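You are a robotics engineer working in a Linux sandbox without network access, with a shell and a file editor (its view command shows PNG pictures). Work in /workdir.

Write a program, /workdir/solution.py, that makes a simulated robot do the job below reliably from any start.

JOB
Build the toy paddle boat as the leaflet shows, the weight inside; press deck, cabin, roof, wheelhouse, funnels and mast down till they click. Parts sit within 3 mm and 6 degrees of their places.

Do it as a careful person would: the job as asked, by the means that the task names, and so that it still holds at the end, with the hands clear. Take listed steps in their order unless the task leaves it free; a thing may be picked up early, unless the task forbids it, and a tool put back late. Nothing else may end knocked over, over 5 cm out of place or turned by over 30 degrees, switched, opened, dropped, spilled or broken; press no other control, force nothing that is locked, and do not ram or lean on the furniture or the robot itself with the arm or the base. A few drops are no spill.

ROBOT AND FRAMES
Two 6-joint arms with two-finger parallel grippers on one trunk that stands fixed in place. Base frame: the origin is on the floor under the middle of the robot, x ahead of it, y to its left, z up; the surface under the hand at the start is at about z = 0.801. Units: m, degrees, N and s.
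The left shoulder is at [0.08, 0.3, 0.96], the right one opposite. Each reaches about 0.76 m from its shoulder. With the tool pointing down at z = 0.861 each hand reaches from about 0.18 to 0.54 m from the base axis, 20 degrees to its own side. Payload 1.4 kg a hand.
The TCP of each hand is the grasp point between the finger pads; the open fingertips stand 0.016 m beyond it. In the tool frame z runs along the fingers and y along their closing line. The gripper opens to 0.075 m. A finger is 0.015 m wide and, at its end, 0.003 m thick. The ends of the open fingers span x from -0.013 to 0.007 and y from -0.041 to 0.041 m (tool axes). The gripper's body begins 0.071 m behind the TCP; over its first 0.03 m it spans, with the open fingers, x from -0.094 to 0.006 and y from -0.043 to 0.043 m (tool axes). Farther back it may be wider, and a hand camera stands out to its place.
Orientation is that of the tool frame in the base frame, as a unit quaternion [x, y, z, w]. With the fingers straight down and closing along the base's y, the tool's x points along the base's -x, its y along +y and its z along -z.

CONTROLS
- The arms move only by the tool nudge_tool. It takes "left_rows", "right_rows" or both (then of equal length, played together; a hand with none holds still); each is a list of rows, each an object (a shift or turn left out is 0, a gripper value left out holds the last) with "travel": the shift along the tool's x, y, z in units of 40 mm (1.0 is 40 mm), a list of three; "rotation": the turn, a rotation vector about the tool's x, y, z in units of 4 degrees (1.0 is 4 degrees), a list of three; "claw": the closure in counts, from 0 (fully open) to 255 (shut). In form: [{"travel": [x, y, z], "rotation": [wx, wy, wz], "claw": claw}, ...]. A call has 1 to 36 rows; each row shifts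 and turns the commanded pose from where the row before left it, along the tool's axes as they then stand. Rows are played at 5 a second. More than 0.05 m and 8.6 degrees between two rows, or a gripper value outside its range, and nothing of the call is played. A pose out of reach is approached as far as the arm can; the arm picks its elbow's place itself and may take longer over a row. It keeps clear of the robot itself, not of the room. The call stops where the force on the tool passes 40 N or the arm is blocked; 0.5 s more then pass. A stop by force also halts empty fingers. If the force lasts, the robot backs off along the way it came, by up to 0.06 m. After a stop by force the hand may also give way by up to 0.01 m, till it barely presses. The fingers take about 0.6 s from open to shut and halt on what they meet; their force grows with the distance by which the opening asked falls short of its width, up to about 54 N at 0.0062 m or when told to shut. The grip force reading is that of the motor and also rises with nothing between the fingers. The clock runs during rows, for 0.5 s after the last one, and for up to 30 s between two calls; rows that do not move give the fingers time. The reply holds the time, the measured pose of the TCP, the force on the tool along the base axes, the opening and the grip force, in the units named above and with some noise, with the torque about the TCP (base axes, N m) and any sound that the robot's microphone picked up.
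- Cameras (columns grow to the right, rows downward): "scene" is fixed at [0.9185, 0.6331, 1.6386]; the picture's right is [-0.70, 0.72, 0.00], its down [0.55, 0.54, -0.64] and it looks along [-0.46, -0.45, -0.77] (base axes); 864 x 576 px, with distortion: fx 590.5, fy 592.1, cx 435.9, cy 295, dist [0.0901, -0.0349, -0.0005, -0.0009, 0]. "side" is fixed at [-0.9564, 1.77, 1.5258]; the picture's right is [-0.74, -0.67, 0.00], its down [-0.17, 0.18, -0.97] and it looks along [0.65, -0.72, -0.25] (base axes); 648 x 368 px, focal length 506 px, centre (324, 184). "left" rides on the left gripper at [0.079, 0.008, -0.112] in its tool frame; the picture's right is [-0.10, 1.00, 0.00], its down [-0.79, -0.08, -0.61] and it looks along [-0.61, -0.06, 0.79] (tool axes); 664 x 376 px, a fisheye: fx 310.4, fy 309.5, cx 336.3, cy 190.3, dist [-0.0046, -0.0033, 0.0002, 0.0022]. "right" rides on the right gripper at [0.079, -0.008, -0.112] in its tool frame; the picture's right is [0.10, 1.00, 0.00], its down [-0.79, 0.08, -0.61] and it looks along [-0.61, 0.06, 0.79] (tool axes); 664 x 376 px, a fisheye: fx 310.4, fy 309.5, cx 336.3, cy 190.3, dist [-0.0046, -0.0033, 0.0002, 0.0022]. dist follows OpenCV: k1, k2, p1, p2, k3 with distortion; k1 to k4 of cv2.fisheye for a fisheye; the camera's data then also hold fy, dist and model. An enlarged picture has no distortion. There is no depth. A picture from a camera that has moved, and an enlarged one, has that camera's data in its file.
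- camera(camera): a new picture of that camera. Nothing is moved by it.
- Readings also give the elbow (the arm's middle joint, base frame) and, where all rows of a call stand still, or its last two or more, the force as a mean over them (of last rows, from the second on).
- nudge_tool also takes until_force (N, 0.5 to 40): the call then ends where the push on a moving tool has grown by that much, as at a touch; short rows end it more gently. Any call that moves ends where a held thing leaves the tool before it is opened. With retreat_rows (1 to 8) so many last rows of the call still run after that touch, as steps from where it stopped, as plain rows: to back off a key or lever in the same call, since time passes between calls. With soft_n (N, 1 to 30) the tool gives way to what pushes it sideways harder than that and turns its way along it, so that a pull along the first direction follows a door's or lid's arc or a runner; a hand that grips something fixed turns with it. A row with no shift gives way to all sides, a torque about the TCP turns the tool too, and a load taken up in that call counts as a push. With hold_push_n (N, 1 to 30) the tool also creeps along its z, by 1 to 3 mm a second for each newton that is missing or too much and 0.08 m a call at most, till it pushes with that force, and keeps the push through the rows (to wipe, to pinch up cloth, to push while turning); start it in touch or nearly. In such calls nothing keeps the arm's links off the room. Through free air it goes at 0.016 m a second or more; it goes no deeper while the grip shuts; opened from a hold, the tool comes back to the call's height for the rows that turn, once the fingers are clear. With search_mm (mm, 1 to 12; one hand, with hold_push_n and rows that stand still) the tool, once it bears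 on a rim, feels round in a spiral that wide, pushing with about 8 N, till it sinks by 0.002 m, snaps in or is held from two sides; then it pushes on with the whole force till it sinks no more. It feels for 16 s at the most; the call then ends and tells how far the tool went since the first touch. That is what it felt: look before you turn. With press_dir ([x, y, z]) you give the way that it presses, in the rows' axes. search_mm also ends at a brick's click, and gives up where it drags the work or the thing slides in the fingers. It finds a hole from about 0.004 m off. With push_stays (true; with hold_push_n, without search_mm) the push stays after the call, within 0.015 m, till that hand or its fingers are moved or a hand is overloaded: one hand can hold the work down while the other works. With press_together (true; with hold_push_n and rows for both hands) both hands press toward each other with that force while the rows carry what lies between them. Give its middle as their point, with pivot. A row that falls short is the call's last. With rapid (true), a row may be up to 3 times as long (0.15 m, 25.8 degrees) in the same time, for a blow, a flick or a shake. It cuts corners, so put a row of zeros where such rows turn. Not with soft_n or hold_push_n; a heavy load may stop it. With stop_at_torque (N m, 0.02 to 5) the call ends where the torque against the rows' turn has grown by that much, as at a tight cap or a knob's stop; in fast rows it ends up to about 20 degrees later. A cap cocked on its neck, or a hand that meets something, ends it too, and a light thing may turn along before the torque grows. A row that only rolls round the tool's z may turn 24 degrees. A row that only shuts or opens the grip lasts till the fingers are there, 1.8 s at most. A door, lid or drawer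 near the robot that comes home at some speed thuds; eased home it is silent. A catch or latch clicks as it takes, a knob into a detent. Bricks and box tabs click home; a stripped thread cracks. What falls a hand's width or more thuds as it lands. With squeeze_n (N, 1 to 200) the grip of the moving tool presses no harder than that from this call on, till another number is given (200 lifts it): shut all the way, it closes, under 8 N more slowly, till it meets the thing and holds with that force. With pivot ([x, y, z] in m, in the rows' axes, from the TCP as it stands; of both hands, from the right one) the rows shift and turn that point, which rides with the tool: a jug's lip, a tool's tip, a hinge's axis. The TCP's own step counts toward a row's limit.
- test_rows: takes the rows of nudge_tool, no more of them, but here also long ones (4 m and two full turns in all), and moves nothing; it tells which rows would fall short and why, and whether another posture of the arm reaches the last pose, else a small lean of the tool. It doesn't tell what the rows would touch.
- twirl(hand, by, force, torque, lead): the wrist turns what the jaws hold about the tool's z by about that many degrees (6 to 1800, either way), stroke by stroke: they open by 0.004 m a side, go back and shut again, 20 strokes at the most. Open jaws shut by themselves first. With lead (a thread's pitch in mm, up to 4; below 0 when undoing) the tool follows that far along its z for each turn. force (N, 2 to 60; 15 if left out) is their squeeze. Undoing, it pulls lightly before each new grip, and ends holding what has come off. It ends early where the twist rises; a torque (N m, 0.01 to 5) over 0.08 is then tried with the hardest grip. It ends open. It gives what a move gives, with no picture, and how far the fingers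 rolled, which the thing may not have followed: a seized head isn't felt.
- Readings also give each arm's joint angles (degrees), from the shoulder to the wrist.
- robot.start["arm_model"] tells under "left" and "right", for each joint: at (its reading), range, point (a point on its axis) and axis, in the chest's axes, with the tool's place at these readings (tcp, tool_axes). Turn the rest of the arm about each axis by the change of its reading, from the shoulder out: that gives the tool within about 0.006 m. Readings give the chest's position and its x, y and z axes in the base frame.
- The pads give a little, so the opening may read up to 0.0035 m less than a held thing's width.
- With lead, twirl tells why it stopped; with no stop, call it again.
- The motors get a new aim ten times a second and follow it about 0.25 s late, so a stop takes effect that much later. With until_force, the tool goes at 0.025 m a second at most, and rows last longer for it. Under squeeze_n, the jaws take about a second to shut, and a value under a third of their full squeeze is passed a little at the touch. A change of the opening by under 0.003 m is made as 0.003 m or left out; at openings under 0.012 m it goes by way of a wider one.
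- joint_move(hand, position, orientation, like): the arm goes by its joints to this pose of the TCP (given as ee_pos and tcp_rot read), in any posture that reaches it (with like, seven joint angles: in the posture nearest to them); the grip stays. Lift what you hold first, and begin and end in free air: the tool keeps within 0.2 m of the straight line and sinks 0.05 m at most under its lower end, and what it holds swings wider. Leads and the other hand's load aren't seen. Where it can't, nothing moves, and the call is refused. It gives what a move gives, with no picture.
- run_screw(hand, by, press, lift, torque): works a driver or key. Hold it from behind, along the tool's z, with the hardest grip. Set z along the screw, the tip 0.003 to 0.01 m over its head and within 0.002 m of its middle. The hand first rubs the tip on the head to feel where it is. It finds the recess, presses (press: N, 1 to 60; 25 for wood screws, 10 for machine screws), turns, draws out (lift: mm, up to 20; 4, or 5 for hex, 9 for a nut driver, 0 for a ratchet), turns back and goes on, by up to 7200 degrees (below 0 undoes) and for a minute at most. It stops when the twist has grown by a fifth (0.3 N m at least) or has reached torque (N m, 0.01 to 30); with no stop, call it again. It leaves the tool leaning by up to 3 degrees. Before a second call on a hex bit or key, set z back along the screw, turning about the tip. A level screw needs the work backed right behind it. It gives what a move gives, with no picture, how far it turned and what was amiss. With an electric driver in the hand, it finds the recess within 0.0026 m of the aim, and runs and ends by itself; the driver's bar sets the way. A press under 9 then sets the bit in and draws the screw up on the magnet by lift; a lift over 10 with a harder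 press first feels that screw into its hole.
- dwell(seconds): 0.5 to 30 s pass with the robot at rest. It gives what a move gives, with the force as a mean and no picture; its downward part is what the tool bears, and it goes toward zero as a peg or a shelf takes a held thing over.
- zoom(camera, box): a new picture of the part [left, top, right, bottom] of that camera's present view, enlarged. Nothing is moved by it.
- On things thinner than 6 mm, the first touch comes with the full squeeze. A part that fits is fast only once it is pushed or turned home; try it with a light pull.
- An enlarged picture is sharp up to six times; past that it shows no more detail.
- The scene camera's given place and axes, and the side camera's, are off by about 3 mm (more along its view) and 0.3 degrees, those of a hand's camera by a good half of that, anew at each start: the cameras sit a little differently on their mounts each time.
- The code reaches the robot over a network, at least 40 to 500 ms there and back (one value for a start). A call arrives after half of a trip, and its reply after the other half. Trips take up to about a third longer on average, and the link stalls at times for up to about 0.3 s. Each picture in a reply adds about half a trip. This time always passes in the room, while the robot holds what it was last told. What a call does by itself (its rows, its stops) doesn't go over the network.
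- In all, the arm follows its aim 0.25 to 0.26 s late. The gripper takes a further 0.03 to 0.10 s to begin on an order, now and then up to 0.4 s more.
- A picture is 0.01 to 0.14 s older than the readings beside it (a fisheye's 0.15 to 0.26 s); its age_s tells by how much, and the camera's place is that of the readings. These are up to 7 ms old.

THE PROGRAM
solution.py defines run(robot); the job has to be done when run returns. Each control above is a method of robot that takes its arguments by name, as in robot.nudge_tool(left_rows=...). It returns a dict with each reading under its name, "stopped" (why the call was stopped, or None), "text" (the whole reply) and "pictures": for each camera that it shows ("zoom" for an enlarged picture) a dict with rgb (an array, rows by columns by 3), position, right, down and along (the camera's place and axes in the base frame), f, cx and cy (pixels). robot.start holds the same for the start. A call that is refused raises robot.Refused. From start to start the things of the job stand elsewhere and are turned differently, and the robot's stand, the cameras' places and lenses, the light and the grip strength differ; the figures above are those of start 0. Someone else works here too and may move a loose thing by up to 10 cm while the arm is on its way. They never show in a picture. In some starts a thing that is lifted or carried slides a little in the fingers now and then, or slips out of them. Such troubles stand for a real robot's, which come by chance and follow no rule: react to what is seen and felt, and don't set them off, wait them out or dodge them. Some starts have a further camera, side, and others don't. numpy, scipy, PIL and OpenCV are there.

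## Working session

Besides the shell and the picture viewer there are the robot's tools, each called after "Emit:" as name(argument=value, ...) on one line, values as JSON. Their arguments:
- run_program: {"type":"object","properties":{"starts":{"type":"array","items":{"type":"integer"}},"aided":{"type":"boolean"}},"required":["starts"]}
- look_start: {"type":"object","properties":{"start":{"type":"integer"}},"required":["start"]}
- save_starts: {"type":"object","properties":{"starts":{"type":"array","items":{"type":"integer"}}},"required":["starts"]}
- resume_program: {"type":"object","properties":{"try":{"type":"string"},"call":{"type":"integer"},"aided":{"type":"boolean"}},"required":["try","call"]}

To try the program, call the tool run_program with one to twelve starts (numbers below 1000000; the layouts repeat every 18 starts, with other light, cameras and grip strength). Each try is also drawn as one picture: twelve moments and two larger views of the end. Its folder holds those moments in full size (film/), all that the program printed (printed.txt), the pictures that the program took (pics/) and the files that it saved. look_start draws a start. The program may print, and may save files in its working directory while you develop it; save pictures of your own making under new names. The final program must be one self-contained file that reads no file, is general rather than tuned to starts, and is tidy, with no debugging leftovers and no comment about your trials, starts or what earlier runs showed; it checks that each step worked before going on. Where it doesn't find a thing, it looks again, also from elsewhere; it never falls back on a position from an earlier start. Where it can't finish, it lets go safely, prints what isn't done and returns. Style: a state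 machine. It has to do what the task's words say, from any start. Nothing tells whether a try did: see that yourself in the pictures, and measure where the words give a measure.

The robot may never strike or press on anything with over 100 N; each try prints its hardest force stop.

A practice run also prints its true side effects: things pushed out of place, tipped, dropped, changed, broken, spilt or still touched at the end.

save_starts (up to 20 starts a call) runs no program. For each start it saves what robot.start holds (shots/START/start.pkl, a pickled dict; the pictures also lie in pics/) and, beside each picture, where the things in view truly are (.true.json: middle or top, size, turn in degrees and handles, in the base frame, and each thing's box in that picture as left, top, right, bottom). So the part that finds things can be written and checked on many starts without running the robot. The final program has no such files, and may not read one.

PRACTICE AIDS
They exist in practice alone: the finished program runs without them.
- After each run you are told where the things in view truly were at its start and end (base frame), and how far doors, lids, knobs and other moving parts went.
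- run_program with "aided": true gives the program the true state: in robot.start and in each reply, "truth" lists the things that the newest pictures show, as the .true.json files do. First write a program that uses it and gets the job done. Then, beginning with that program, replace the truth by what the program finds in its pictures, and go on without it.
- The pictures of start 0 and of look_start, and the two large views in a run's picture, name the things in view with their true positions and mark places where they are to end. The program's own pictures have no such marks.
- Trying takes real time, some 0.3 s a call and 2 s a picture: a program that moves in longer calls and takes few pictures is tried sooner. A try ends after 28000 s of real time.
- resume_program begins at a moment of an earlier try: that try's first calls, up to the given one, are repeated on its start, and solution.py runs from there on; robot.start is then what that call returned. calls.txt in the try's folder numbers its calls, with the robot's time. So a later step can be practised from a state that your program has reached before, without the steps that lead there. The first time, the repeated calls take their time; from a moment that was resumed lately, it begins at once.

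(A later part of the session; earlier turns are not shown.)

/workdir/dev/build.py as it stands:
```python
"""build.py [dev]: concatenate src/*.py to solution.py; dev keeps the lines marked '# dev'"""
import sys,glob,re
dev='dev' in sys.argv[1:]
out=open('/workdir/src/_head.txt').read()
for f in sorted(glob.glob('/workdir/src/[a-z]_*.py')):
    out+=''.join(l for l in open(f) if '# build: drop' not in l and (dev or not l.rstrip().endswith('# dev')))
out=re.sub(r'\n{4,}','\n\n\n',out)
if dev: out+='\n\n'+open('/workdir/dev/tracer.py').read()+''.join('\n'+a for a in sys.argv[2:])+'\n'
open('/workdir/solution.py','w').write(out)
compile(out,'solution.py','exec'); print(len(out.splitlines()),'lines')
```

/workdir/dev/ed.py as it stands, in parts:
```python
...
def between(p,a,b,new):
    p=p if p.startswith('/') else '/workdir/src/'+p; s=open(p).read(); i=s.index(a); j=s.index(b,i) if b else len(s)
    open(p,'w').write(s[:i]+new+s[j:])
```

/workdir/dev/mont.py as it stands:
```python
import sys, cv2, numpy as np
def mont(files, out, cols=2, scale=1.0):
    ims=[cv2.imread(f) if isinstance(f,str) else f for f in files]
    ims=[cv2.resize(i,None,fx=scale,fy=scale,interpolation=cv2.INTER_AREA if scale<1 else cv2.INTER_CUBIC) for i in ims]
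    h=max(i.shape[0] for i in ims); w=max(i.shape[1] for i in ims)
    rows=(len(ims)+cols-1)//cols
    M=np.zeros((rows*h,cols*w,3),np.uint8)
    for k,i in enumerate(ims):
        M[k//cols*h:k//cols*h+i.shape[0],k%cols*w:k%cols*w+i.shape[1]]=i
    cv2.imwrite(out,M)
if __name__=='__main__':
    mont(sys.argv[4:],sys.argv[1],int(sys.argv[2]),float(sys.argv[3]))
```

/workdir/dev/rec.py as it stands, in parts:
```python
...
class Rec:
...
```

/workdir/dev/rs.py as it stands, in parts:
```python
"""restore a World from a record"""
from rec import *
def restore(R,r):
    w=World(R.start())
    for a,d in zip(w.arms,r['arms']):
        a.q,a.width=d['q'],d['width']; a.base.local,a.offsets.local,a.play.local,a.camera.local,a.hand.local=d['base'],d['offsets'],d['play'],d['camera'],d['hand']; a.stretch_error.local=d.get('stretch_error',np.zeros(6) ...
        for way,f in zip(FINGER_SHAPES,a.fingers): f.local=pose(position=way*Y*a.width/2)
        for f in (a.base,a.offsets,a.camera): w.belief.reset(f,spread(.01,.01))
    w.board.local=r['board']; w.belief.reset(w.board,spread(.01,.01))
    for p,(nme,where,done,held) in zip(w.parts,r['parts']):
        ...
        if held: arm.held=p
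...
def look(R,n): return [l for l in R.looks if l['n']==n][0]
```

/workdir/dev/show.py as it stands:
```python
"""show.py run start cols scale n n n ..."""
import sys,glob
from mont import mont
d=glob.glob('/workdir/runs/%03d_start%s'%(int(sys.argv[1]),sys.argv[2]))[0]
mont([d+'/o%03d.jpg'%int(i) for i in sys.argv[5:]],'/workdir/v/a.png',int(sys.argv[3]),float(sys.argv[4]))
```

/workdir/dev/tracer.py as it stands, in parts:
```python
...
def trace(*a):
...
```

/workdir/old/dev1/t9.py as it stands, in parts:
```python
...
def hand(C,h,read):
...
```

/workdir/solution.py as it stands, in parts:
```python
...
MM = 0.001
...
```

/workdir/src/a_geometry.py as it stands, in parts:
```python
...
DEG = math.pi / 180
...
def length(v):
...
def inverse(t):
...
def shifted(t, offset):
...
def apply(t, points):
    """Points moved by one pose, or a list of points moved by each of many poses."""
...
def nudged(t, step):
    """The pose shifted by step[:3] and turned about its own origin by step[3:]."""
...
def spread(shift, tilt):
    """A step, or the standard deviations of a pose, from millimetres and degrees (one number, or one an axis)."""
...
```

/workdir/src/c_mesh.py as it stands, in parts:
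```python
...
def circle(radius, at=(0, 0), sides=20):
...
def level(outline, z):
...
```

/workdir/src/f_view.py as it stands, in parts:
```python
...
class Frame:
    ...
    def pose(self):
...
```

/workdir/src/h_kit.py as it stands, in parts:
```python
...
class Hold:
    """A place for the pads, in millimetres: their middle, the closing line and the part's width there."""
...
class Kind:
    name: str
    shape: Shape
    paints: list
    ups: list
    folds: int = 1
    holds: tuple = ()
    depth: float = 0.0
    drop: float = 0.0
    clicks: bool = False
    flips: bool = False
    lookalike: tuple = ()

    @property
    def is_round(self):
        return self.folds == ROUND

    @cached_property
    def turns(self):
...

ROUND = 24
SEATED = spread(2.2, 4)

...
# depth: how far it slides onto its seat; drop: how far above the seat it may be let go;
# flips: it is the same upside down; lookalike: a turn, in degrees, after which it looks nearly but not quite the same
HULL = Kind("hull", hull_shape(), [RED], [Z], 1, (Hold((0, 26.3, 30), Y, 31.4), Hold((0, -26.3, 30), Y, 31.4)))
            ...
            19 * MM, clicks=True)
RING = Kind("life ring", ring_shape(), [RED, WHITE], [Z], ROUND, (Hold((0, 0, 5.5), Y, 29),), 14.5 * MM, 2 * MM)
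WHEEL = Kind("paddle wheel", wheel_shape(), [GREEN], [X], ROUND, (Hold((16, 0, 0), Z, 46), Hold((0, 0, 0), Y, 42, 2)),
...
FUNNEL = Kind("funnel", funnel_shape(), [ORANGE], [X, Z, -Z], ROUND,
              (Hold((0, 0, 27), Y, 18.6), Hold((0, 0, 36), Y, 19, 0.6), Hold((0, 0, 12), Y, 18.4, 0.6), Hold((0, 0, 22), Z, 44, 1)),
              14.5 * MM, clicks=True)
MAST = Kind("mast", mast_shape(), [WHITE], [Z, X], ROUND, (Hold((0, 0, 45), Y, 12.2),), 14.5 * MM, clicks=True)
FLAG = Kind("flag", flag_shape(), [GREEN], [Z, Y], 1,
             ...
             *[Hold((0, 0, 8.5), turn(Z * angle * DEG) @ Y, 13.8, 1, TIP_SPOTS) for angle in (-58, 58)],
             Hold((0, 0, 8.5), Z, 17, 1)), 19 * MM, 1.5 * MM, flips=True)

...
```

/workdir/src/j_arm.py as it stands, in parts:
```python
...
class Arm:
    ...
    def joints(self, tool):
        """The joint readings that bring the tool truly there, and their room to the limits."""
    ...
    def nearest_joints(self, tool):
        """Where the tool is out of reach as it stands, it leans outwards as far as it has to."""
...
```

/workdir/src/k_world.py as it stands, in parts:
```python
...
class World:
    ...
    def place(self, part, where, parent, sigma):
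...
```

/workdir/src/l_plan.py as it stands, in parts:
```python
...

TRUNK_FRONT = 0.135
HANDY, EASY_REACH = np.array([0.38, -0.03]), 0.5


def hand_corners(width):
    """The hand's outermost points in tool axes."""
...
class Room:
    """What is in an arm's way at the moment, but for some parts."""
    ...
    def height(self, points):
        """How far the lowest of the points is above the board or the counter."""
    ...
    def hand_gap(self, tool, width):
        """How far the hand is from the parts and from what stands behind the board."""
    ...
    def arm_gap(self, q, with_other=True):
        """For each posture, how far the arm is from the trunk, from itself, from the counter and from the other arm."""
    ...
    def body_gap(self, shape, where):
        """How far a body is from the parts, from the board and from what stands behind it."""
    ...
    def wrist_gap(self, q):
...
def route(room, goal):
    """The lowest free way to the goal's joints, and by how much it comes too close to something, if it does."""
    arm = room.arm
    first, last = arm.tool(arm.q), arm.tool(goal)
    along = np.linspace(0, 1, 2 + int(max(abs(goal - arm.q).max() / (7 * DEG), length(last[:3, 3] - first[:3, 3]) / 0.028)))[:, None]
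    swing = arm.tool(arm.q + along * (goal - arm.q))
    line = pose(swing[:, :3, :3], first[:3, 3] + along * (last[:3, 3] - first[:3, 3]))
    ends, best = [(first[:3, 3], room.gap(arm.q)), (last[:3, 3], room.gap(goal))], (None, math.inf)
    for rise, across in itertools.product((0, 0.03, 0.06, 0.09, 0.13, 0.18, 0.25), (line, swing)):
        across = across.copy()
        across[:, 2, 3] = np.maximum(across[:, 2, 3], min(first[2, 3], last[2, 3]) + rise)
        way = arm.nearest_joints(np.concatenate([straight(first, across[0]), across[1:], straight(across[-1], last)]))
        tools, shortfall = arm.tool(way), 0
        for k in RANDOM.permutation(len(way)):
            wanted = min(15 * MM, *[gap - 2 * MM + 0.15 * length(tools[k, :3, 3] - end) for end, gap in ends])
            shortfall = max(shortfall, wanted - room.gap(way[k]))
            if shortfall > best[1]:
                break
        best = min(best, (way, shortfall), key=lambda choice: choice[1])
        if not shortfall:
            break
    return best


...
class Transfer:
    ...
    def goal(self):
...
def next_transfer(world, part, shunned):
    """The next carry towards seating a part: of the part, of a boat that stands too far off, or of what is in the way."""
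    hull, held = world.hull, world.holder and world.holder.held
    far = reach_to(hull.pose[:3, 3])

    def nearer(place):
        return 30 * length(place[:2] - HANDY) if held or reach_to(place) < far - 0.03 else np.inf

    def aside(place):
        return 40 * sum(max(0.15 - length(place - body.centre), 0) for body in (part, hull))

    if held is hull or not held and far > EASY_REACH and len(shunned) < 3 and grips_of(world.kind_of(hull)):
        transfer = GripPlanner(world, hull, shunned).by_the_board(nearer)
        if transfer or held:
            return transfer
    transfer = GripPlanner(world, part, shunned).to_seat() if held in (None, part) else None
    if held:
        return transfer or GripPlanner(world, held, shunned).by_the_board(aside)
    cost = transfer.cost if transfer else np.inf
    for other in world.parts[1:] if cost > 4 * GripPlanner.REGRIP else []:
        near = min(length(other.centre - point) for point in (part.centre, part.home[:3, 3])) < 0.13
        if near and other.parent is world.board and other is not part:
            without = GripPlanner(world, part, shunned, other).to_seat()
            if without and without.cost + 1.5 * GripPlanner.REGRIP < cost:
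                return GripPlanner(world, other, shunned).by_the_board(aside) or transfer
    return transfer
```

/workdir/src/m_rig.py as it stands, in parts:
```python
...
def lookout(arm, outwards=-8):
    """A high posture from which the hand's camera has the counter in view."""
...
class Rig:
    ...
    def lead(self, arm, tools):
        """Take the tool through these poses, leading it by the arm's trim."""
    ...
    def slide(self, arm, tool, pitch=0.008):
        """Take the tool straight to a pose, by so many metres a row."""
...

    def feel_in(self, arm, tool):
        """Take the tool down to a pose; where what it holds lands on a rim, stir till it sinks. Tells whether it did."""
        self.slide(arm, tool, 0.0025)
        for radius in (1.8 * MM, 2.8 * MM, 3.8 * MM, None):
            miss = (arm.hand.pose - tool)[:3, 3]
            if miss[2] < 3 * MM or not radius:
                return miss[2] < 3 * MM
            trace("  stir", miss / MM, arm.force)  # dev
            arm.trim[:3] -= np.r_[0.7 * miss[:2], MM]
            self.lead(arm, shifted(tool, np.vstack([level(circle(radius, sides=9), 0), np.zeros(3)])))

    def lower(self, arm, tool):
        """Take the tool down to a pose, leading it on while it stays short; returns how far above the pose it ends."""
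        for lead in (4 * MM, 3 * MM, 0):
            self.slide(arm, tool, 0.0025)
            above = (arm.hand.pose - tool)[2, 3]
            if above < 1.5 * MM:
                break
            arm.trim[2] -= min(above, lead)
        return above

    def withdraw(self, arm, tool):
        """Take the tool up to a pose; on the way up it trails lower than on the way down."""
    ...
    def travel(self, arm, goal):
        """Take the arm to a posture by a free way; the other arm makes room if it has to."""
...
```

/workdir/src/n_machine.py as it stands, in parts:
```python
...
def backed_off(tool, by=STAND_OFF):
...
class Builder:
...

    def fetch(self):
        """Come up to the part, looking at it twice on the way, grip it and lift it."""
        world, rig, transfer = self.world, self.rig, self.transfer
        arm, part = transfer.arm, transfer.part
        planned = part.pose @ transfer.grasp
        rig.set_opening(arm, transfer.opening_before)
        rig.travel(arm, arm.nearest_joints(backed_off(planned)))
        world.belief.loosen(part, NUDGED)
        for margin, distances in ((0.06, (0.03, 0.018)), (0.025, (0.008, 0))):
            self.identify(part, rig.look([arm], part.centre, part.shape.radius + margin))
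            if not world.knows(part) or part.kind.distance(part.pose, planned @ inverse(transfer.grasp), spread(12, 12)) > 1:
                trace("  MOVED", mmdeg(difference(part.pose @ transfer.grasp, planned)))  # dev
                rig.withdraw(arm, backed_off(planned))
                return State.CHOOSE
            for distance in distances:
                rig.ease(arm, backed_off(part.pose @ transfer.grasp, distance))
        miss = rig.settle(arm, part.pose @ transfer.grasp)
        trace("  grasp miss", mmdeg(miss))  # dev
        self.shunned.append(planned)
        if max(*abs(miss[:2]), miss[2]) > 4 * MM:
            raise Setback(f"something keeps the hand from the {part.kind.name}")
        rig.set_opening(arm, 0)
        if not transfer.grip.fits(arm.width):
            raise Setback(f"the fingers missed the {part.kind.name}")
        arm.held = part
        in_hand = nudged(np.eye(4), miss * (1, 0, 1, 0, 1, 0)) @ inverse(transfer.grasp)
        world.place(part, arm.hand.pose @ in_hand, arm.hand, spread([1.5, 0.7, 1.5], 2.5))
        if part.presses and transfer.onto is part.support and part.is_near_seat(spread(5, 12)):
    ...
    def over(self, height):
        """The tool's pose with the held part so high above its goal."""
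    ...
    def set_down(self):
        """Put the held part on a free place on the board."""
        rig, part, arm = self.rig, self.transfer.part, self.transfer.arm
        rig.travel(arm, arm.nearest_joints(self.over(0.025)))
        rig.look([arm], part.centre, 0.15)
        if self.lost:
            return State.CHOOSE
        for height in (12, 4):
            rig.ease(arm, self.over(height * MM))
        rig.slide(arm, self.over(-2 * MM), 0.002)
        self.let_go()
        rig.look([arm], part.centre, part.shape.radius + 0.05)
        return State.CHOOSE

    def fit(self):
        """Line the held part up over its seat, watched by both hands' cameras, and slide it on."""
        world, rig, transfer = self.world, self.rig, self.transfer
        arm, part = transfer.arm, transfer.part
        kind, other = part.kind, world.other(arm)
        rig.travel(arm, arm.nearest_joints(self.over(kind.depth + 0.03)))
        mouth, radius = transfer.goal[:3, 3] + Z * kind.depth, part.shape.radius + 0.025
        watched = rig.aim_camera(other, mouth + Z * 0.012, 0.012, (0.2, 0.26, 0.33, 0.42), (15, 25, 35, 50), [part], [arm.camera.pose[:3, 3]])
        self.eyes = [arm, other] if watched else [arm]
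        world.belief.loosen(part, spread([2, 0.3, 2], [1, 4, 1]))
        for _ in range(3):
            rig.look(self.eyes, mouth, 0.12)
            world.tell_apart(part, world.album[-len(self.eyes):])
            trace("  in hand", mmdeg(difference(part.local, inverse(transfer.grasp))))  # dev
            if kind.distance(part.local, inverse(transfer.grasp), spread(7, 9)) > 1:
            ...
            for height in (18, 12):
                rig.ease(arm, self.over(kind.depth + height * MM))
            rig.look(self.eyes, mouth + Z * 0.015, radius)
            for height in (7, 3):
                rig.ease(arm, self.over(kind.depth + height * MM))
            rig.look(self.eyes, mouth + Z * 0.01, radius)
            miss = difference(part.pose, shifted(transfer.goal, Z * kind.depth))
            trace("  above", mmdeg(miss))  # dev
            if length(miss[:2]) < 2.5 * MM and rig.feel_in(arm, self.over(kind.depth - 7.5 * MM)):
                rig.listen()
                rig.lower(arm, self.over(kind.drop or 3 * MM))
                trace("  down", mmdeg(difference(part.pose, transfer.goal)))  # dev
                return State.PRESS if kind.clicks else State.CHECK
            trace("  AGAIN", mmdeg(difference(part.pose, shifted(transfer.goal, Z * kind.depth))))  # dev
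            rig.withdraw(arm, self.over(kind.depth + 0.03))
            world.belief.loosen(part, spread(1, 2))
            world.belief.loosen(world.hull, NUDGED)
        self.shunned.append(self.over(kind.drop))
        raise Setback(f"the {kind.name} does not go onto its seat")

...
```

```bash
cd /workdir && dev/lg 22 42 'PLAN flag' ' move |aim |travel' | cut -c1-200 | head -64
```

```text
 709 c406 p119 PLAN flag left cost 5.4 width 14 to mast [30.3 29.7] [29.8 29.8]
 709 c406 p119 FETCH flag
 712 c407 p119 opening 29.8 29.2
 721 c410 p120 look wheel 0.85/44 flag 0.86/66
 725 c413 p121 look wheel 0.77/31 flag 0.91/64
 729 c415 p121 grasp miss [ 0.2 -0.6 0.3 0.2 0 0.1]
 731 c416 p121 opening 0.0 12.9
 733 c417 p121 FIT flag
 742 c421 p123 look board 0.82/130 hull 0.34/66 deck 0.86/108 cabin 0.24/95 roof 0.55/55 wheelho 0.65/197 funnel 0.53/78 funnel 0.57/64 mast 0.63/157 flag 0.71/88 ring 0.
 742 c421 p123 in hand [-0.9 0 2 1.2 0.1 1.7]
 747 c425 p125 look board 0.78/59 wheelho 0.77/145 mast 0.88/151 flag 0.77/81 deck 0.77/23 ring 0.46/0 cabin 0.34/15 roof 0.58/22 funnel 0.52/0 funnel 0.59/0
 751 c429 p127 look board 0.77/53 wheelho 0.76/158 mast 0.86/139 flag 0.79/79 deck 0.81/24 ring 0.33/0 cabin 0.39/34 roof 0.74/24 funnel 0.51/0 funnel 0.55/0
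 751 c429 p127 above [ 2.7 0.6 3.9 -0.5 0.1 0.5]
 751 c429 p127 AGAIN [ 2.7 0.6 3.9 -0.5 0.1 0.5]
 754 c432 p129 look board 0.82/131 hull 0.44/69 deck 0.88/107 roof 0.64/56 wheelho 0.66/205 funnel 0.50/80 funnel 0.58/65 mast 0.61/154 flag 0.73/82 ring 0.33/0 wheel 0.5
 754 c432 p129 in hand [-0.8 -0.1 1.9 1.8 0.2 1.7]
 759 c436 p131 look board 0.74/58 wheelho 0.76/148 mast 0.87/150 flag 0.80/80 deck 0.79/23 ring 0.48/0 cabin 0.34/17 roof 0.84/22 funnel 0.52/0 funnel 0.57/0
 763 c440 p133 look board 0.78/57 wheelho 0.77/156 mast 0.87/132 flag 0.80/79 deck 0.80/24 ring 0.37/0 cabin 0.40/35 roof 0.84/24 funnel 0.50/0 funnel 0.54/0
 763 c440 p133 above [ 0.7 0.2 2.5 -0.1 0.2 0.3]
 766 c441 p133 stir [-0.5 0 5.7] [ 1.7 -2.7 2.9]
 769 c442 p133 stir [-0.1 -0.5 6.3] [ 2.8 -2.7 2.5]
 772 c443 p133 stir [-0.2 -0.1 5.4] [ 0.6 -0.8 2.2]
 775 c444 p133 AGAIN [-0.3 -0.2 -2.3 -1.2 -0.1 -0.1]
 777 c447 p135 look board 0.81/130 hull 0.47/70 deck 0.88/110 roof 0.64/56 wheelho 0.63/207 funnel 0.51/78 funnel 0.59/59 mast 0.61/154 flag 0.72/79 ring 0.34/0 wheel 0.6
 777 c447 p135 in hand [-0.8 -0.2 1.9 1.5 0.2 1.5]
 782 c451 p137 look board 0.77/55 wheelho 0.76/150 mast 0.88/149 flag 0.85/78 deck 0.73/22 ring 0.47/0 cabin 0.36/18 roof 0.82/21 funnel 0.51/0 funnel 0.56/0
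 786 c455 p139 look board 0.74/56 deck 0.74/29 wheelho 0.74/164 mast 0.83/140 flag 0.79/80 ring 0.35/0 cabin 0.38/41 roof 0.77/25 funnel 0.54/0 funnel 0.57/0
 786 c455 p139 above [ 1.8 0.9 2.8 -0.2 0.1 0.3]
 789 c456 p139 stir [ 1.6 -0.8 7 ] [-0.1 -0.5 2.5]
 792 c457 p139 stir [ 1.7 -1.5 7 ] [ 0.2 -0.3 2 ]
 795 c458 p139 stir [ 1.4 -1.2 6.9] [ 0.7 -0.8 2.6]
 798 c459 p139 AGAIN [ 2.3 -1.6 -0.2 -1.6 -1.2 -0 ]
 800 c460 p139 SETBACK the flag does not go onto its seat
 800 c460 p139 RECOVER flag
 804 c462 p139 CHOOSE flag
 804 c462 p139 PLAN flag left cost 5.8 width 13 to mast [34.1 29.7] [12.9 29.4]
 804 c462 p139 FIT flag
 807 c466 p141 look board 0.81/130 hull 0.50/72 deck 0.90/102 roof 0.66/59 wheelho 0.67/205 funnel 0.53/77 funnel 0.61/62 mast 0.63/154 flag 0.71/89 ring 0.35/0 wheel 0.6
 807 c466 p141 in hand [ 0.1 0.4 -0.1 -0.7 0.2 0.7]
 812 c470 p143 look board 0.77/52 wheelho 0.80/140 mast 0.88/151 flag 0.76/84 deck 0.76/21 ring 0.60/0 cabin 0.42/14 roof 0.80/19 funnel 0.51/0 funnel 0.58/0
 816 c474 p145 look board 0.79/57 wheelho 0.78/154 mast 0.87/128 flag 0.79/82 deck 0.76/24 ring 0.40/0 cabin 0.42/31 roof 0.81/24 funnel 0.52/0 funnel 0.56/0
 816 c474 p145 above [-0.4 -0.7 1.5 -0.3 0.6 0.1]
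 819 c475 p145 stir [-0.9 -0.8 6.4] [ 0.5 -0.1 2.2]
 822 c476 p145 stir [-0 -0.7 6.1] [-0.2 0 2.7]
 825 c477 p145 stir [-0.3 -0.8 6.2] [ 0.8 -1.1 2.2]
 828 c478 p145 AGAIN [-0.5 -0.5 -1 -1.3 -0.3 -0.3]
 830 c481 p147 look board 0.81/130 hull 0.54/66 deck 0.91/100 roof 0.64/57 wheelho 0.66/206 funnel 0.51/80 funnel 0.60/64 mast 0.62/156 flag 0.72/89 ring 0.33/0 wheel 0.6
 830 c481 p147 in hand [ 0.1 0.2 -0.1 -0.4 0.2 0.4]
 835 c485 p149 look board 0.78/46 wheelho 0.78/134 mast 0.88/151 flag 0.77/81 deck 0.76/20 ring 0.56/0 cabin 0.43/13 roof 0.80/21 funnel 0.53/0 funnel 0.58/0
 839 c489 p151 look board 0.78/57 wheelho 0.76/155 mast 0.87/126 flag 0.80/82 deck 0.80/23 ring 0.37/0 cabin 0.40/30 roof 0.79/24 funnel 0.51/0 funnel 0.57/0
 839 c489 p151 above [-0.6 -0.7 1.3 -0.2 0.2 0.1]
 842 c490 p151 stir [-1 -1.1 6 ] [0.7 0 1.7]
 845 c491 p151 stir [ 0.8 -0.6 7.3] [ 3 -3.5 4 ]
 848 c492 p151 stir [ 2 -2.3 7.1] [ 0.7 -0.9 2 ]
 851 c493 p151 AGAIN [ 2.7 -1.3 -0.5 -1.6 -1 -0.2]
 853 c496 p153 look board 0.80/130 hull 0.58/69 deck 0.90/100 roof 0.67/57 wheelho 0.66/205 funnel 0.51/81 funnel 0.61/63 mast 0.62/155 flag 0.69/91 ring 0.36/0 wheel 0.6
 853 c496 p153 in hand [-0 0.2 -0.1 0 0.2 0.4]
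 858 c500 p155 look board 0.77/47 wheelho 0.78/140 mast 0.90/154 flag 0.80/82 deck 0.78/21 ring 0.61/0 cabin 0.41/11 roof 0.80/21 funnel 0.52/0 funnel 0.58/0
 862 c504 p157 look board 0.75/57 wheelho 0.74/155 mast 0.86/123 flag 0.82/81 deck 0.77/22 ring 0.42/0 cabin 0.41/30 roof 0.78/25 funnel 0.52/0 funnel 0.53/0
 862 c504 p157 above [-0.9 -0.4 -1.1 0.2 0.5 0.4]
 865 c505 p157 stir [-0.5 0.2 6.1] [ 1 -1.2 2.3]
 868 c506 p157 stir [-0.3 -0.1 6 ] [ 0.1 -0.9 1.7]
 871 c507 p157 stir [-0.3 -0.3 5.9] [ 0.1 -1.1 2.3]
 874 c508 p157 AGAIN [-0.2 -0.6 -1.6 -0.6 -0.3 -0.5]
```

```bash
cd /workdir && dev/lg 22 42 'c466 p141 in hand' 'look|aim ' | cut -c1-200 | head -22; dev/lg 22 42 'c508 p157 AGAIN' 'look|aim |in hand| move' | cut -c1-200 | tail -32;  dev/lg 22 42 'PLAN flag' 'xxx' | grep travel | head -3; cd dev; python show.py 022 42 2 0.7 144 145
```

```text
 717 c408 p119 travel left [-28.9 29.7 91.7 21.6 12.6 20 ] shortfall 0.0
 733 c417 p121 travel left [-46.4 48.8 33.5 61.8 -13.8 -27.3] shortfall 0.0
 804 c462 p139 travel left [-45.4 49.8 31.4 61.7 -13.2 -26.1] shortfall 0.0
```

View /workdir/v/a.png

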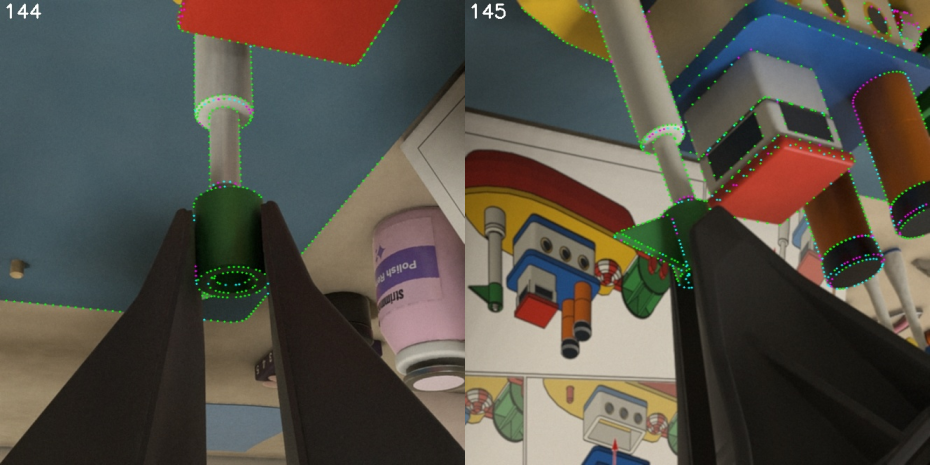

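```bash
cd /workdir && dev/lg 22 42 'c470 p143' 'look|aim ' | cut -c1-200 | head -12; dev/lg 22 42 'c508 p157' 'look|aim |in hand| move' | cut -c1-200 | tail -22
```

```text
 814 c471 p143 move left 2 miss [-1.7 -0.7 -7.4 0.7 0.9 0.3] trim [-1.6 -1.3 -1.6 -0.1 0.4 -0 ] F [ 2 -1.6 0.5]
 816 c472 p143 move left 2 miss [-0.9 -0.4 -0.6 0 0.3 -0.1] trim [-0.3 -0.6 4.8 -0.6 -0.3 -0.2] F [ 0.4 -0.9 1.1]
 816 c474 p145 above [-0.4 -0.7 1.5 -0.3 0.6 0.1]
 819 c475 p145 move left 4 miss [-0.9 -0.8 6.4 -0.6 -0.2 0.2] trim [ 0.3 -0.2 5.4 -0.6 -0.5 -0.1] F [ 0.5 -0.1 2.2]
 819 c475 p145 stir [-0.9 -0.8 6.4] [ 0.5 -0.1 2.2]
 822 c476 p145 move left 10 miss [-0 -0.7 6.1 -0.8 -0.2 0.1] trim [ 0.9 0.4 4.4 -0.6 -0.5 -0.1] F [-0.2 0 2.7]
 822 c476 p145 stir [-0 -0.7 6.1] [-0.2 0 2.7]
 825 c477 p145 move left 10 miss [-0.3 -0.8 6.2 -1 -0.2 -0.2] trim [ 0.9 0.8 3.4 -0.6 -0.5 -0.1] F [ 0.8 -1.1 2.2]
 825 c477 p145 stir [-0.3 -0.8 6.2] [ 0.8 -1.1 2.2]
 828 c478 p145 move left 10 miss [-0.6 -0.1 6.3 -1.3 -0.3 -0.3] trim [ 1.1 1.4 2.4 -0.6 -0.5 -0.1] F [ 4.4 -4.3 4 ]
 828 c478 p145 AGAIN [-0.5 -0.5 -1 -1.3 -0.3 -0.3]
 830 c479 p145 move left 5 miss [-2.4 0.2 -1.7 -1.5 -1.4 -0.2] trim [0 0 5 0 0 0.] F [ 1.4 -0.9 0.2]
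 960 c563 p176 opening 29.400000000000002 28.9
 962 c565 p177 CHOOSE flag
 962 c565 p177 PLAN flag right cost 4.6 width 14 to mast [15 15.4] [29.8 29.8]
 962 c565 p177 FETCH flag
 969 c566 p177 travel right [ 4.7 29.7 95.4 61.4 13.4 -64.9] shortfall 0.0
 981 c573 p179 grasp miss [-0.3 0.3 -0.5 0.1 0 -0 ]
 983 c574 p179 opening 0.0 12.6
 985 c575 p179 FIT flag
 985 c575 p179 travel right [ 16.3 25.2 76.8 74.5 14.7 -108.9] shortfall 0.0
1003 c587 p185 above [ 0.5 -0.5 3.9 -0.2 0.1 -0 ]
1006 c588 p185 stir [0 0.6 5.9] [ 0.6 -1.2 3.5]
1011 c590 p185 down [-1.4 0.6 1.2 0.3 0.3 -0 ]
1011 c590 p185 CHECK flag
1012 c591 p185 opening 29.8 29.2
1014 c594 p187 CHECKED flag False 0.76 [-1.4 0.3 -0.1 -0.4 -1.7 0.3] ('true', [([86.3, 0.5, 84 , 1 , 0 ])])
1014 c594 p187 CHOOSE flag
1014 c594 p187 INSPECT flag
1042 c600 p189 INSPECTED ring True ('true', [([-48.2, -0.2, 18 , 127 , 0 ])])
1042 c600 p189 INSPECTED wheel True ('true', [([-98.3, -0.6, 10 , 1 , 11 ])])
1042 c600 p189 INSPECTED flag True ('true', [([86.3, 0.5, 84 , 1 , 0 ])])
1042 c600 p189 FINISH flag
1051 c601 p189 cpu 71
```

```bash
cd /workdir && for s in 37 41; do grep -B7 -A3 SETBACK runs/022_start$s/out.txt | sed -E 's/ +/ /g; s/\. /  /g; s/ +/ /g' | cut -c1-160; echo ======; done
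```

```text
 423 c238 p76 TEXT ['head pan, tilt: [3.1, 58.3]'] None
 423 c238 p76 move right 3 miss [-0.6 -1.9 5.5 0.1 -0.3 0 ] trim [-0.7 2.2 -2.3 0.5 0.3 0.1] F [-2 -0.8 2.5]
 424 c239 p76 TEXT ['head pan, tilt: [3.1, 58.3]'] None
 424 c239 p76 move right 1 miss [-0.4 -2 5.1 0.2 -0.2 -0.3] trim [-0.3 3.8 -6.6 0.4 0.5 0.1] F [-2 -0.3 7.4]
 425 c240 p76 TEXT ['head pan, tilt: [3.1, 58.3]'] None
 425 c240 p76 move right 1 miss [-0 -1.4 4.4 -0.5 0.3 -0.4] trim [ 0 5.4 -10.8 0.3 0.7 0.3] F [-2.5 -0.1 10.3]
 425 c240 p76 grasp miss [ 1.4 0.2 4.4 -0.6 -0.1 -0.2]
 425 c240 p76 SETBACK something keeps the hand from the roof
 425 c240 p76 RECOVER roof
 426 c241 p76 TEXT ['head pan, tilt: [3.1, 58.3]'] None
 428 c242 p76 TEXT ['head pan, tilt: [3.1, 58.3]'] None
--
 594 c365 p108 TEXT ['head pan, tilt: [3.1, 58.3]'] None
 594 c365 p108 opening 0.0 18.1
 596 c366 p108 TEXT ['head pan, tilt: [3.1, 58.3]'] None
 596 c366 p108 move right 5 miss [-2.4 0.7 -1.8 0.2 0.6 0 ] trim [0 0 5 0 0 0.] F [-0.8 0.3 -0.4]
 596 c366 p108 FIT funnel
 601 c367 p108 TEXT ['head pan, tilt: [3.1, 58.3]'] None
 601 c367 p108 travel right [ 49.6 23.2 92.8 35.1 -53.4 -57.1] shortfall 9.1
 601 c367 p108 SETBACK there is no free way for the right arm
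 601 c367 p108 RECOVER funnel
 602 c368 p108 TEXT ['head pan, tilt: [3.1, 58.3]'] None
 604 c369 p108 TEXT ['head pan, tilt: [3.1, 58.3]'] None
======
 506 c323 p94 move right 1 miss [ 0.9 0.6 1.5 -0.4 0.1 0.3] trim [-0.9 -1.5 -2.2 0.1 0.1 -0.2] F [-2.5 3.9 4.1]
 507 c324 p94 move right 1 miss [ 1.3 0.1 1.4 -0.1 -0.1 0.4] trim [-1.7 -1.9 -3.4 0.4 0 -0.4] F [-1.1 5.5 5.9]
 507 c324 p94 grasp miss [-1.1 0.9 1.3 -0.2 -0.3 0.2]
 508 c325 p94 opening 0.0 18.3
 510 c326 p94 move right 5 miss [-0 0.3 3.1 0 -0 0 ] trim [0 0 5 0 0 0.] F [ 0.2 -0.3 -1.3]
 510 c326 p94 FIT funnel
 510 c326 p94 travel right [ 50.8 -19.5 133.6 29.3 -49 -44.3] shortfall 9.1
 510 c326 p94 SETBACK there is no free way for the right arm
 510 c326 p94 RECOVER funnel
 513 c328 p94 move right 3 miss [ 0.3 0.2 3 -0 0.2 0 ] trim [0 0 5 0 0 0.] F [-0.1 -0.4 -0.8]
 513 c328 p94 CHOOSE funnel
======
```

```bash
cd /workdir && for s in 37 41; do grep -v TEXT runs/022_start$s/out.txt | grep -E "PLAN|travel|SETBACK" | grep -B3 -A2 "no free" | sed -E 's/ +/ /g; s/\. /  /g; s/ +/ /g' | cut -c1-160; echo ======; done; grep -h "shortfall" runs/02[0-2]*/out.txt | grep -v "shortfall 0.0" | sed -E 's/ +/ /g' | cut -c1-120; grep -n "TEXT" dev/tracer.py
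```

```text
 574 c354 p106 PLAN funnel right cost 10.3 width 19 to roof [31.3 59.9] [25.6 34.6]
 576 c355 p106 travel right [-27 50.5 70.1 51.5 31.6 -76.3] shortfall 0.0
 601 c367 p108 travel right [ 49.6 23.2 92.8 35.1 -53.4 -57.1] shortfall 9.1
 601 c367 p108 SETBACK there is no free way for the right arm
 604 c369 p108 PLAN funnel right cost 7.3 width 19 to roof [30.8 60.1] [18.1 34.6]
 604 c369 p108 travel right [ 49.6 23.2 92.8 35.1 -53.4 -57.1] shortfall 4.7
======
 491 c314 p92 PLAN funnel right cost 10.7 width 19 to roof [31.7 60 ] [26 35.]
 492 c315 p92 travel right [ 7.7 -5.3 147 48 -29.7 104.5] shortfall 2.4
 510 c326 p94 travel right [ 50.8 -19.5 133.6 29.3 -49 -44.3] shortfall 9.1
 510 c326 p94 SETBACK there is no free way for the right arm
 513 c328 p94 PLAN funnel right cost 8.7 width 19 to roof [32.5 59.7] [18.3 29.8]
 513 c328 p94 travel right [ 4.1 -12 126.7 40.8 57 60.8] shortfall 1.6
======
 544 c316 p95 travel right [-20.3 66.7 33.3 81.6 13. -85.4] shortfall 1.2
 563 c326 p97 travel right [ 53.9 21.8 107. 9.3 -67.4 -47.7] shortfall 5.0
 800 c433 p130 travel left [-36.4 40.1 67.4 28.6 -48.2 -37.5] shortfall 3.3
 490 c315 p97 travel right [ 64.6 45.4 86.4 67.9 -72.3 67.9] shortfall 2.1
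 535 c342 p105 travel right [-27.3 17.7 104.8 57.4 1.1 -48.8] shortfall 3.6
 602 c383 p116 travel left [ 14.2 -21.1 152.9 20.1 -14.4 -23.7] shortfall 1.4
 445 c304 p93 travel right [ 47.4 14.8 118.2 25.8 8.1 -65.8] shortfall 1.5
 500 c340 p103 travel right [-16.9 16.1 106.5 56.7 0.3 -62.9] shortfall 0.1
 740 c488 p145 travel right [ -7.2 -0.3 122.3 44.5 0.9 8.5] shortfall 0.4
 487 c325 p96 travel right [ 54.7 20.3 96. 35.6 -51.5 -50.4] shortfall 1.7
 601 c367 p108 travel right [ 49.6 23.2 92.8 35.1 -53.4 -57.1] shortfall 9.1
 604 c369 p108 travel right [ 49.6 23.2 92.8 35.1 -53.4 -57.1] shortfall 4.7
 716 c442 p127 travel left [-36.9 41.2 64.1 31.1 -47.6 -36.9] shortfall 2.7
 396 c259 p79 travel right [ -64.4 14.7 116.3 57.4 16.7 -111.4] shortfall 2.5
 420 c269 p81 travel right [ 56.8 1.5 128.7 29.5 -72. -66.8] shortfall 3.8
 492 c315 p92 travel right [ 7.7 -5.3 147. 48. -29.7 104.5] shortfall 2.4
 510 c326 p94 travel right [ 50.8 -19.5 133.6 29.3 -49. -44.3] shortfall 9.1
 513 c328 p94 travel right [ 4.1 -12. 126.7 40.8 57. 60.8] shortfall 1.6
 501 c281 p85 travel right [ -9.7 44. 78.3 64.4 26.8 -68.8] shortfall 0.2
 521 c291 p87 travel right [ 49.8 30. 80.3 42.4 -54.9 -54.2] shortfall 1.4
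 140 c70 p26 travel left [-30.9 42.6 78.3 32.6 -18.6 -28.3] shortfall 0.2
41:                if extra or r['stopped']: trace('      TEXT', extra, r['stopped'])
```

```bash
cd /workdir && sed -n 34,42p dev/tracer.py && cd dev && cat > t43.py <<'E'
"""why a route falls short: run start look goal..."""
from rs import *
R=Rec(int(sys.argv[1]),int(sys.argv[2])); l=look(R,int(sys.argv[3])); w=restore(R,l); arm=w.arms[1]; goal=np.radians([float(x) for x in sys.argv[4:10]])
part=min(w.known,key=lambda p:length(p.centre-arm.hand.pose[:3,3]))
arm.q=arm.joints(backed_off(arm.hand.pose,-.018))[0]; arm.hand.local=arm.tool(arm.q); arm.width=.018
w.place(part,part.pose,arm.hand,spread(1,1)); arm.held=part
arm.q=arm.joints(shifted(arm.hand.pose,Z*.035))[0]; arm.hand.local=arm.tool(arm.q)
o=w.arms[0]; o.q=lookout(o,30)
room=Room(w,arm); way,s=route(room,goal); print(s/MM)
for q in [arm.q,*way]:
    tool=arm.tool(q); print(tool[:3,3]/MM,np.array([room.arm_gap(q),room.wrist_gap(q),room.hand_gap(tool,arm.width),room.height(apply(tool,hand_corners(arm.width))),room.body_gap(part.shape,tool@part.local)])/MM)
E
timeout 100 python t43.py 22 37 108 49.6 23.2 92.8 35.1 -53.4 -57.1; grep -n "FAR" ../src/c_mesh.py
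```

```text
    def __getattr__(s, name):
        def call(**kw):
            r = getattr(s.robot, name)(**kw); TR['calls'] += 1; TR['clock'] = r.get('clock', TR['clock'])
            for t in r.get('truth') or []: TR['truth'][t['name']] = t
            if name == 'zoom': TR['last'] = r.get('truth') or []
            if name not in ('zoom', 'test_rows') or name == 'test_rows' and 'every row' not in r['text']:
                extra = [l for l in r['text'].splitlines() if not l.startswith(('left_', 'right_', 'chest', 'clock', 'stops so')) and 'joints allow' not in l]
                if extra or r['stopped']: trace('      TEXT', extra, r['stopped'])
            return r
6.652444350467287
[ 555.81 -391.24  860.96] [141.77  25.     7.71  40.4   -1.6 ]
[ 555.81 -391.24  875.96] [156.77  25.     7.03  55.4   -2.15]
[ 555.81 -391.24  890.96] [171.77  25.     8.07  70.4   -2.04]
[ 555.81 -391.24  905.96] [182.46  25.     6.65  85.4   -1.7 ]
[ 555.81 -391.24  920.96] [179.05  25.    15.2  100.4   -1.25]
[ 555.81 -391.24  935.96] [175.37  25.    23.   115.4   10.72]
[ 555.81 -391.24  950.96] [171.36  25.    23.   130.4   25.  ]
[ 555.81 -391.24  965.96] [166.94  25.    23.   145.4   25.  ]
[ 555.8  -391.24  980.96] [161.99  25.    23.   160.4   25.  ]
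[ 555.8  -391.25  995.96] [156.25  25.    23.   175.4   25.  ]
[ 555.79 -391.25 1010.96] [149.03  25.    23.   190.4   25.  ]
[ 555.8  -391.25 1025.96] [146.38  25.    23.   205.23  25.  ]
[ 555.79 -391.25 1040.96] [150.28  25.    23.   218.05  25.  ]
[ 547.49 -367.37 1040.96] [146.77  25.    23.   220.01  25.  ]
[ 539.21 -343.48 1040.96] [150.51  25.    23.   211.9   25.  ]
[ 530.92 -319.6  1040.96] [149.2   25.    23.   212.15  25.  ]
[ 522.62 -295.71 1040.96] [148.5   25.    23.   212.63  25.  ]
[ 514.34 -271.83 1040.96] [152.93  25.    23.   212.63  25.  ]
[ 506.05 -247.94 1040.96] [156.99  25.    23.   212.53  25.  ]
[ 497.76 -224.06 1040.96] [160.79  25.    23.   212.65  25.  ]
[ 489.46 -200.17 1040.96] [164.38  25.    23.   212.97  25.  ]
[ 481.17 -176.29 1040.96] [167.8  25.   23.  213.5  25. ]
[ 472.88 -152.4  1040.96] [171.11  25.    23.   214.2   25.  ]
[ 464.59 -128.52 1040.96] [174.36  25.    23.   214.83  25.  ]
[ 456.3  -104.64 1040.96] [169.69  25.    23.   215.62  25.  ]
[ 448.    -80.75 1040.96] [155.42  25.    23.   216.54  25.  ]
[ 439.71  -56.87 1040.96] [142.59  25.    23.   217.59  25.  ]
[ 431.42  -32.99 1040.96] [131.32  25.    23.   214.49  25.  ]
[ 431.42  -32.99 1028.08] [131.32  25.    23.   201.61  25.  ]
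[ 431.42  -32.99 1015.21] [131.32  25.    23.   188.73  25.  ]
[ 431.42  -32.99 1002.33] [131.32  25.    23.   175.85  25.  ]
[431.42 -32.99 989.45] [131.32  25.    23.   162.98  25.  ]
[431.42 -32.99 976.57] [131.32  25.    23.   150.1   10.73]
[431.42 -32.99 963.69] [131.32  25.    23.   137.22   9.46]
9:FAR = 0.025
165:        low, high = self.corners.min(0) - FAR, self.corners.max(0) + FAR
169:        return float(min(piece.max(0).min(initial=FAR) for piece in np.split(heights, starts[1:])))
```

```bash
cd /workdir && sed -i "s/'clock', 'stops so'))/'clock', 'stops so', 'head'))/" dev/tracer.py; grep -l "arm was" runs/0{1[5-9],2}*/out.txt | while read f; do echo $f; grep -v " move \|look" $f | grep -B5 -A1 "SETBACK the .* arm was" | sed -E 's/ +/ /g' | cut -c1-190 | head -8; done; grep -h "in hand" runs/02[0-2]*/out.txt | awk -F'[][]' '{n=split($2,a," "); if (a[1]^2+a[3]^2>16 || a[5]^2>36) print}' | sed -E 's/ +/ /g' | head -30
```

```text
runs/015_start5/out.txt
runs/021_start19/out.txt
 450 c267 p83 grasp miss [ 0.3 -0.5 1.2 0.3 0.2 -0.2]
 451 c268 p83 opening 0.0 18.5
 453 c269 p83 FIT funnel
 460 c270 p83 travel right [ 50.2 24.3 104.7 2.7 -64.3 -40.5] shortfall 0.0
 464 c271 p83 TEXT ['heard: thud', 'stopped in row 13 (right hand): the held thing left the tool; the commanded pose is now the measured one'] stopped in row 13 (right hand): the held thing 
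 464 c271 p83 SETBACK the right arm was stopped in row 13 (right hand): the held thing left the tool; the commanded pose is now the measured one
 464 c271 p83 RECOVER funnel
 289 c165 p52 in hand [-1.5 -0.2 -5.8 0.1 -1.7 -1.2]
 369 c230 p74 in hand [ 0.1 -0.5 -4.4 0.3 -0.5 -0.9]
 509 c289 p94 in hand [ 4. -2.7 -2.4 -13.4 -1.6 -1.4]
 209 c116 p39 in hand [ 3.1 -0.2 3.5 -0.1 1.2 0.5]
 461 c295 p90 in hand [-1.3 -0.1 -3.9 0.1 -0.3 -0.1]
 621 c369 p115 in hand [-1.7 -0.1 4.7 0.1 5.8 -0. ]
 113 c63 p23 in hand [ 0.8 0. 5.4 0.2 -2.5 -0.1]
 171 c82 p26 in hand [ 5.2 0.1 -2.7 0.2 0.5 0.1]
 589 c388 p119 in hand [ 0.2 -0.1 -4.6 0.3 0.3 -0.1]
 826 c444 p141 in hand [-3.8 0.3 -0.1 0.4 -6.1 2.8]
 367 c223 p72 in hand [-0.1 -0.3 -4.1 0.1 -0.5 -0.8]
 518 c323 p102 in hand [ 9.7 0.3 4.6 -0.6 10.2 -0.5]
```

```bash
cd /workdir && cat > /tmp/e.py <<'E'
import sys; sys.path.insert(0,'/workdir/dev'); from ed import *
sub('l_plan.py',"gap - 2 * MM + 0.15 * length(tools[k, :3, 3] - end) for","gap - 2 * MM + length(WIDENING * (tools[k, :3, 3] - end)) for",
"TRUNK_FRONT = 0.135\n","TRUNK_FRONT = 0.135\nWIDENING = np.array([0.15, 0.15, 0.05])  # how fast a route has to gain free room on leaving its ends\n")
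between('m_rig.py','    def feel_in','    def lower','''    def feel_in(self, arm, tool, twist):
        """Take the tool down to a pose; where what it holds catches on a rim, stir and twist till it sinks. Tells whether it did."""
        self.slide(arm, tool, 0.0025)
        held, phases = arm.held.local, np.arange(1, 11) * 36 * DEG
        for radius in (1.8 * MM, 2.8 * MM, 3.8 * MM, None):
            miss = (arm.hand.pose - tool)[:3, 3]
            if miss[2] < 3 * MM or not radius:
                return miss[2] < 3 * MM
            trace("  stir", miss / MM, arm.force)  # dev
            arm.trim[:3] -= np.r_[0.7 * miss[:2], 2 * MM]
            shifts = np.vstack([level(circle(radius, sides=9), 0), np.zeros(3)])
            self.lead(arm, nudged(tool @ held, np.c_[shifts, Z * twist * np.sin(phases)[:, None]]) @ inverse(held))

''')
sub('h_kit.py',"""    drop: float = 0.0
""","""    drop: float = 0.0
    twist: float = 0.0
""","14.5 * MM, 2 * MM)","14.5 * MM, 2 * MM, TWIST)","""Hold((0, 0, 22), Z, 44, 1)),
              14.5 * MM, clicks""","""Hold((0, 0, 22), Z, 44, 1)),
              14.5 * MM, twist=TWIST, clicks""","12.2),), 14.5 * MM, clicks","12.2),), 14.5 * MM, twist=TWIST, clicks","19 * MM, 1.5 * MM, flips","19 * MM, 1.5 * MM, TWIST, flips",
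"ROUND = 24\n","ROUND, TWIST = 24, 7 * DEG\n","# flips: it is","# twist: how far it may be worked to and fro; flips: it is")
sub('n_machine.py',"self.over(kind.depth - 7.5 * MM))","self.over(kind.depth - 7.5 * MM), kind.twist)",
'''    def fetch(self):''','''    def venture(self, tool, start):
        """Travel to where the approach to a pose starts. Should this carry fail, later plans shun that pose."""
        self.shunned.append(tool)
        self.rig.travel(self.transfer.arm, self.transfer.arm.nearest_joints(start))

    def fetch(self):''',
"        rig.travel(arm, arm.nearest_joints(backed_off(planned)))\n","        self.venture(planned, backed_off(planned))\n",
"""                rig.withdraw(arm, backed_off(planned))
""","""                rig.withdraw(arm, backed_off(self.shunned.pop()))
""",
"        self.shunned.append(planned)\n","",
"        rig.travel(arm, arm.nearest_joints(self.over(0.025)))\n","        self.venture(self.over(0), self.over(0.025))\n",
"        rig.travel(arm, arm.nearest_joints(self.over(kind.depth + 0.03)))\n","        self.venture(self.over(kind.drop), self.over(kind.depth + 0.03))\n",
"        self.shunned.append(self.over(kind.drop))\n","")
sub('l_plan.py',"len(shunned) < 3","len(shunned) < 5")
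E
python /tmp/e.py; python dev/build.py dev; sed -n 1,102p src/a_geometry.py | grep -A8 "def nudged\|def shifted"
```

```text
2492 lines
def shifted(t, offset):
    return pose(t[..., :3, :3], t[..., :3, 3] + offset)


def apply(t, points):
    """Points moved by one pose, or a list of points moved by each of many poses."""
    origin = t[:3, 3] if t.ndim == 2 else t[..., None, :3, 3]
    return np.asarray(points) @ t[..., :3, :3].swapaxes(-1, -2) + origin

--
def nudged(t, step):
    """The pose shifted by step[:3] and turned about its own origin by step[3:]."""
    return pose(turn(step[..., 3:]) @ t[..., :3, :3], t[..., :3, 3] + step[..., :3])


def difference(a, b):
    """The step for which nudged(b, step) is a."""
    return np.r_[a[:3, 3] - b[:3, 3], turn_vector(a[:3, :3] @ b[:3, :3].T)]
```

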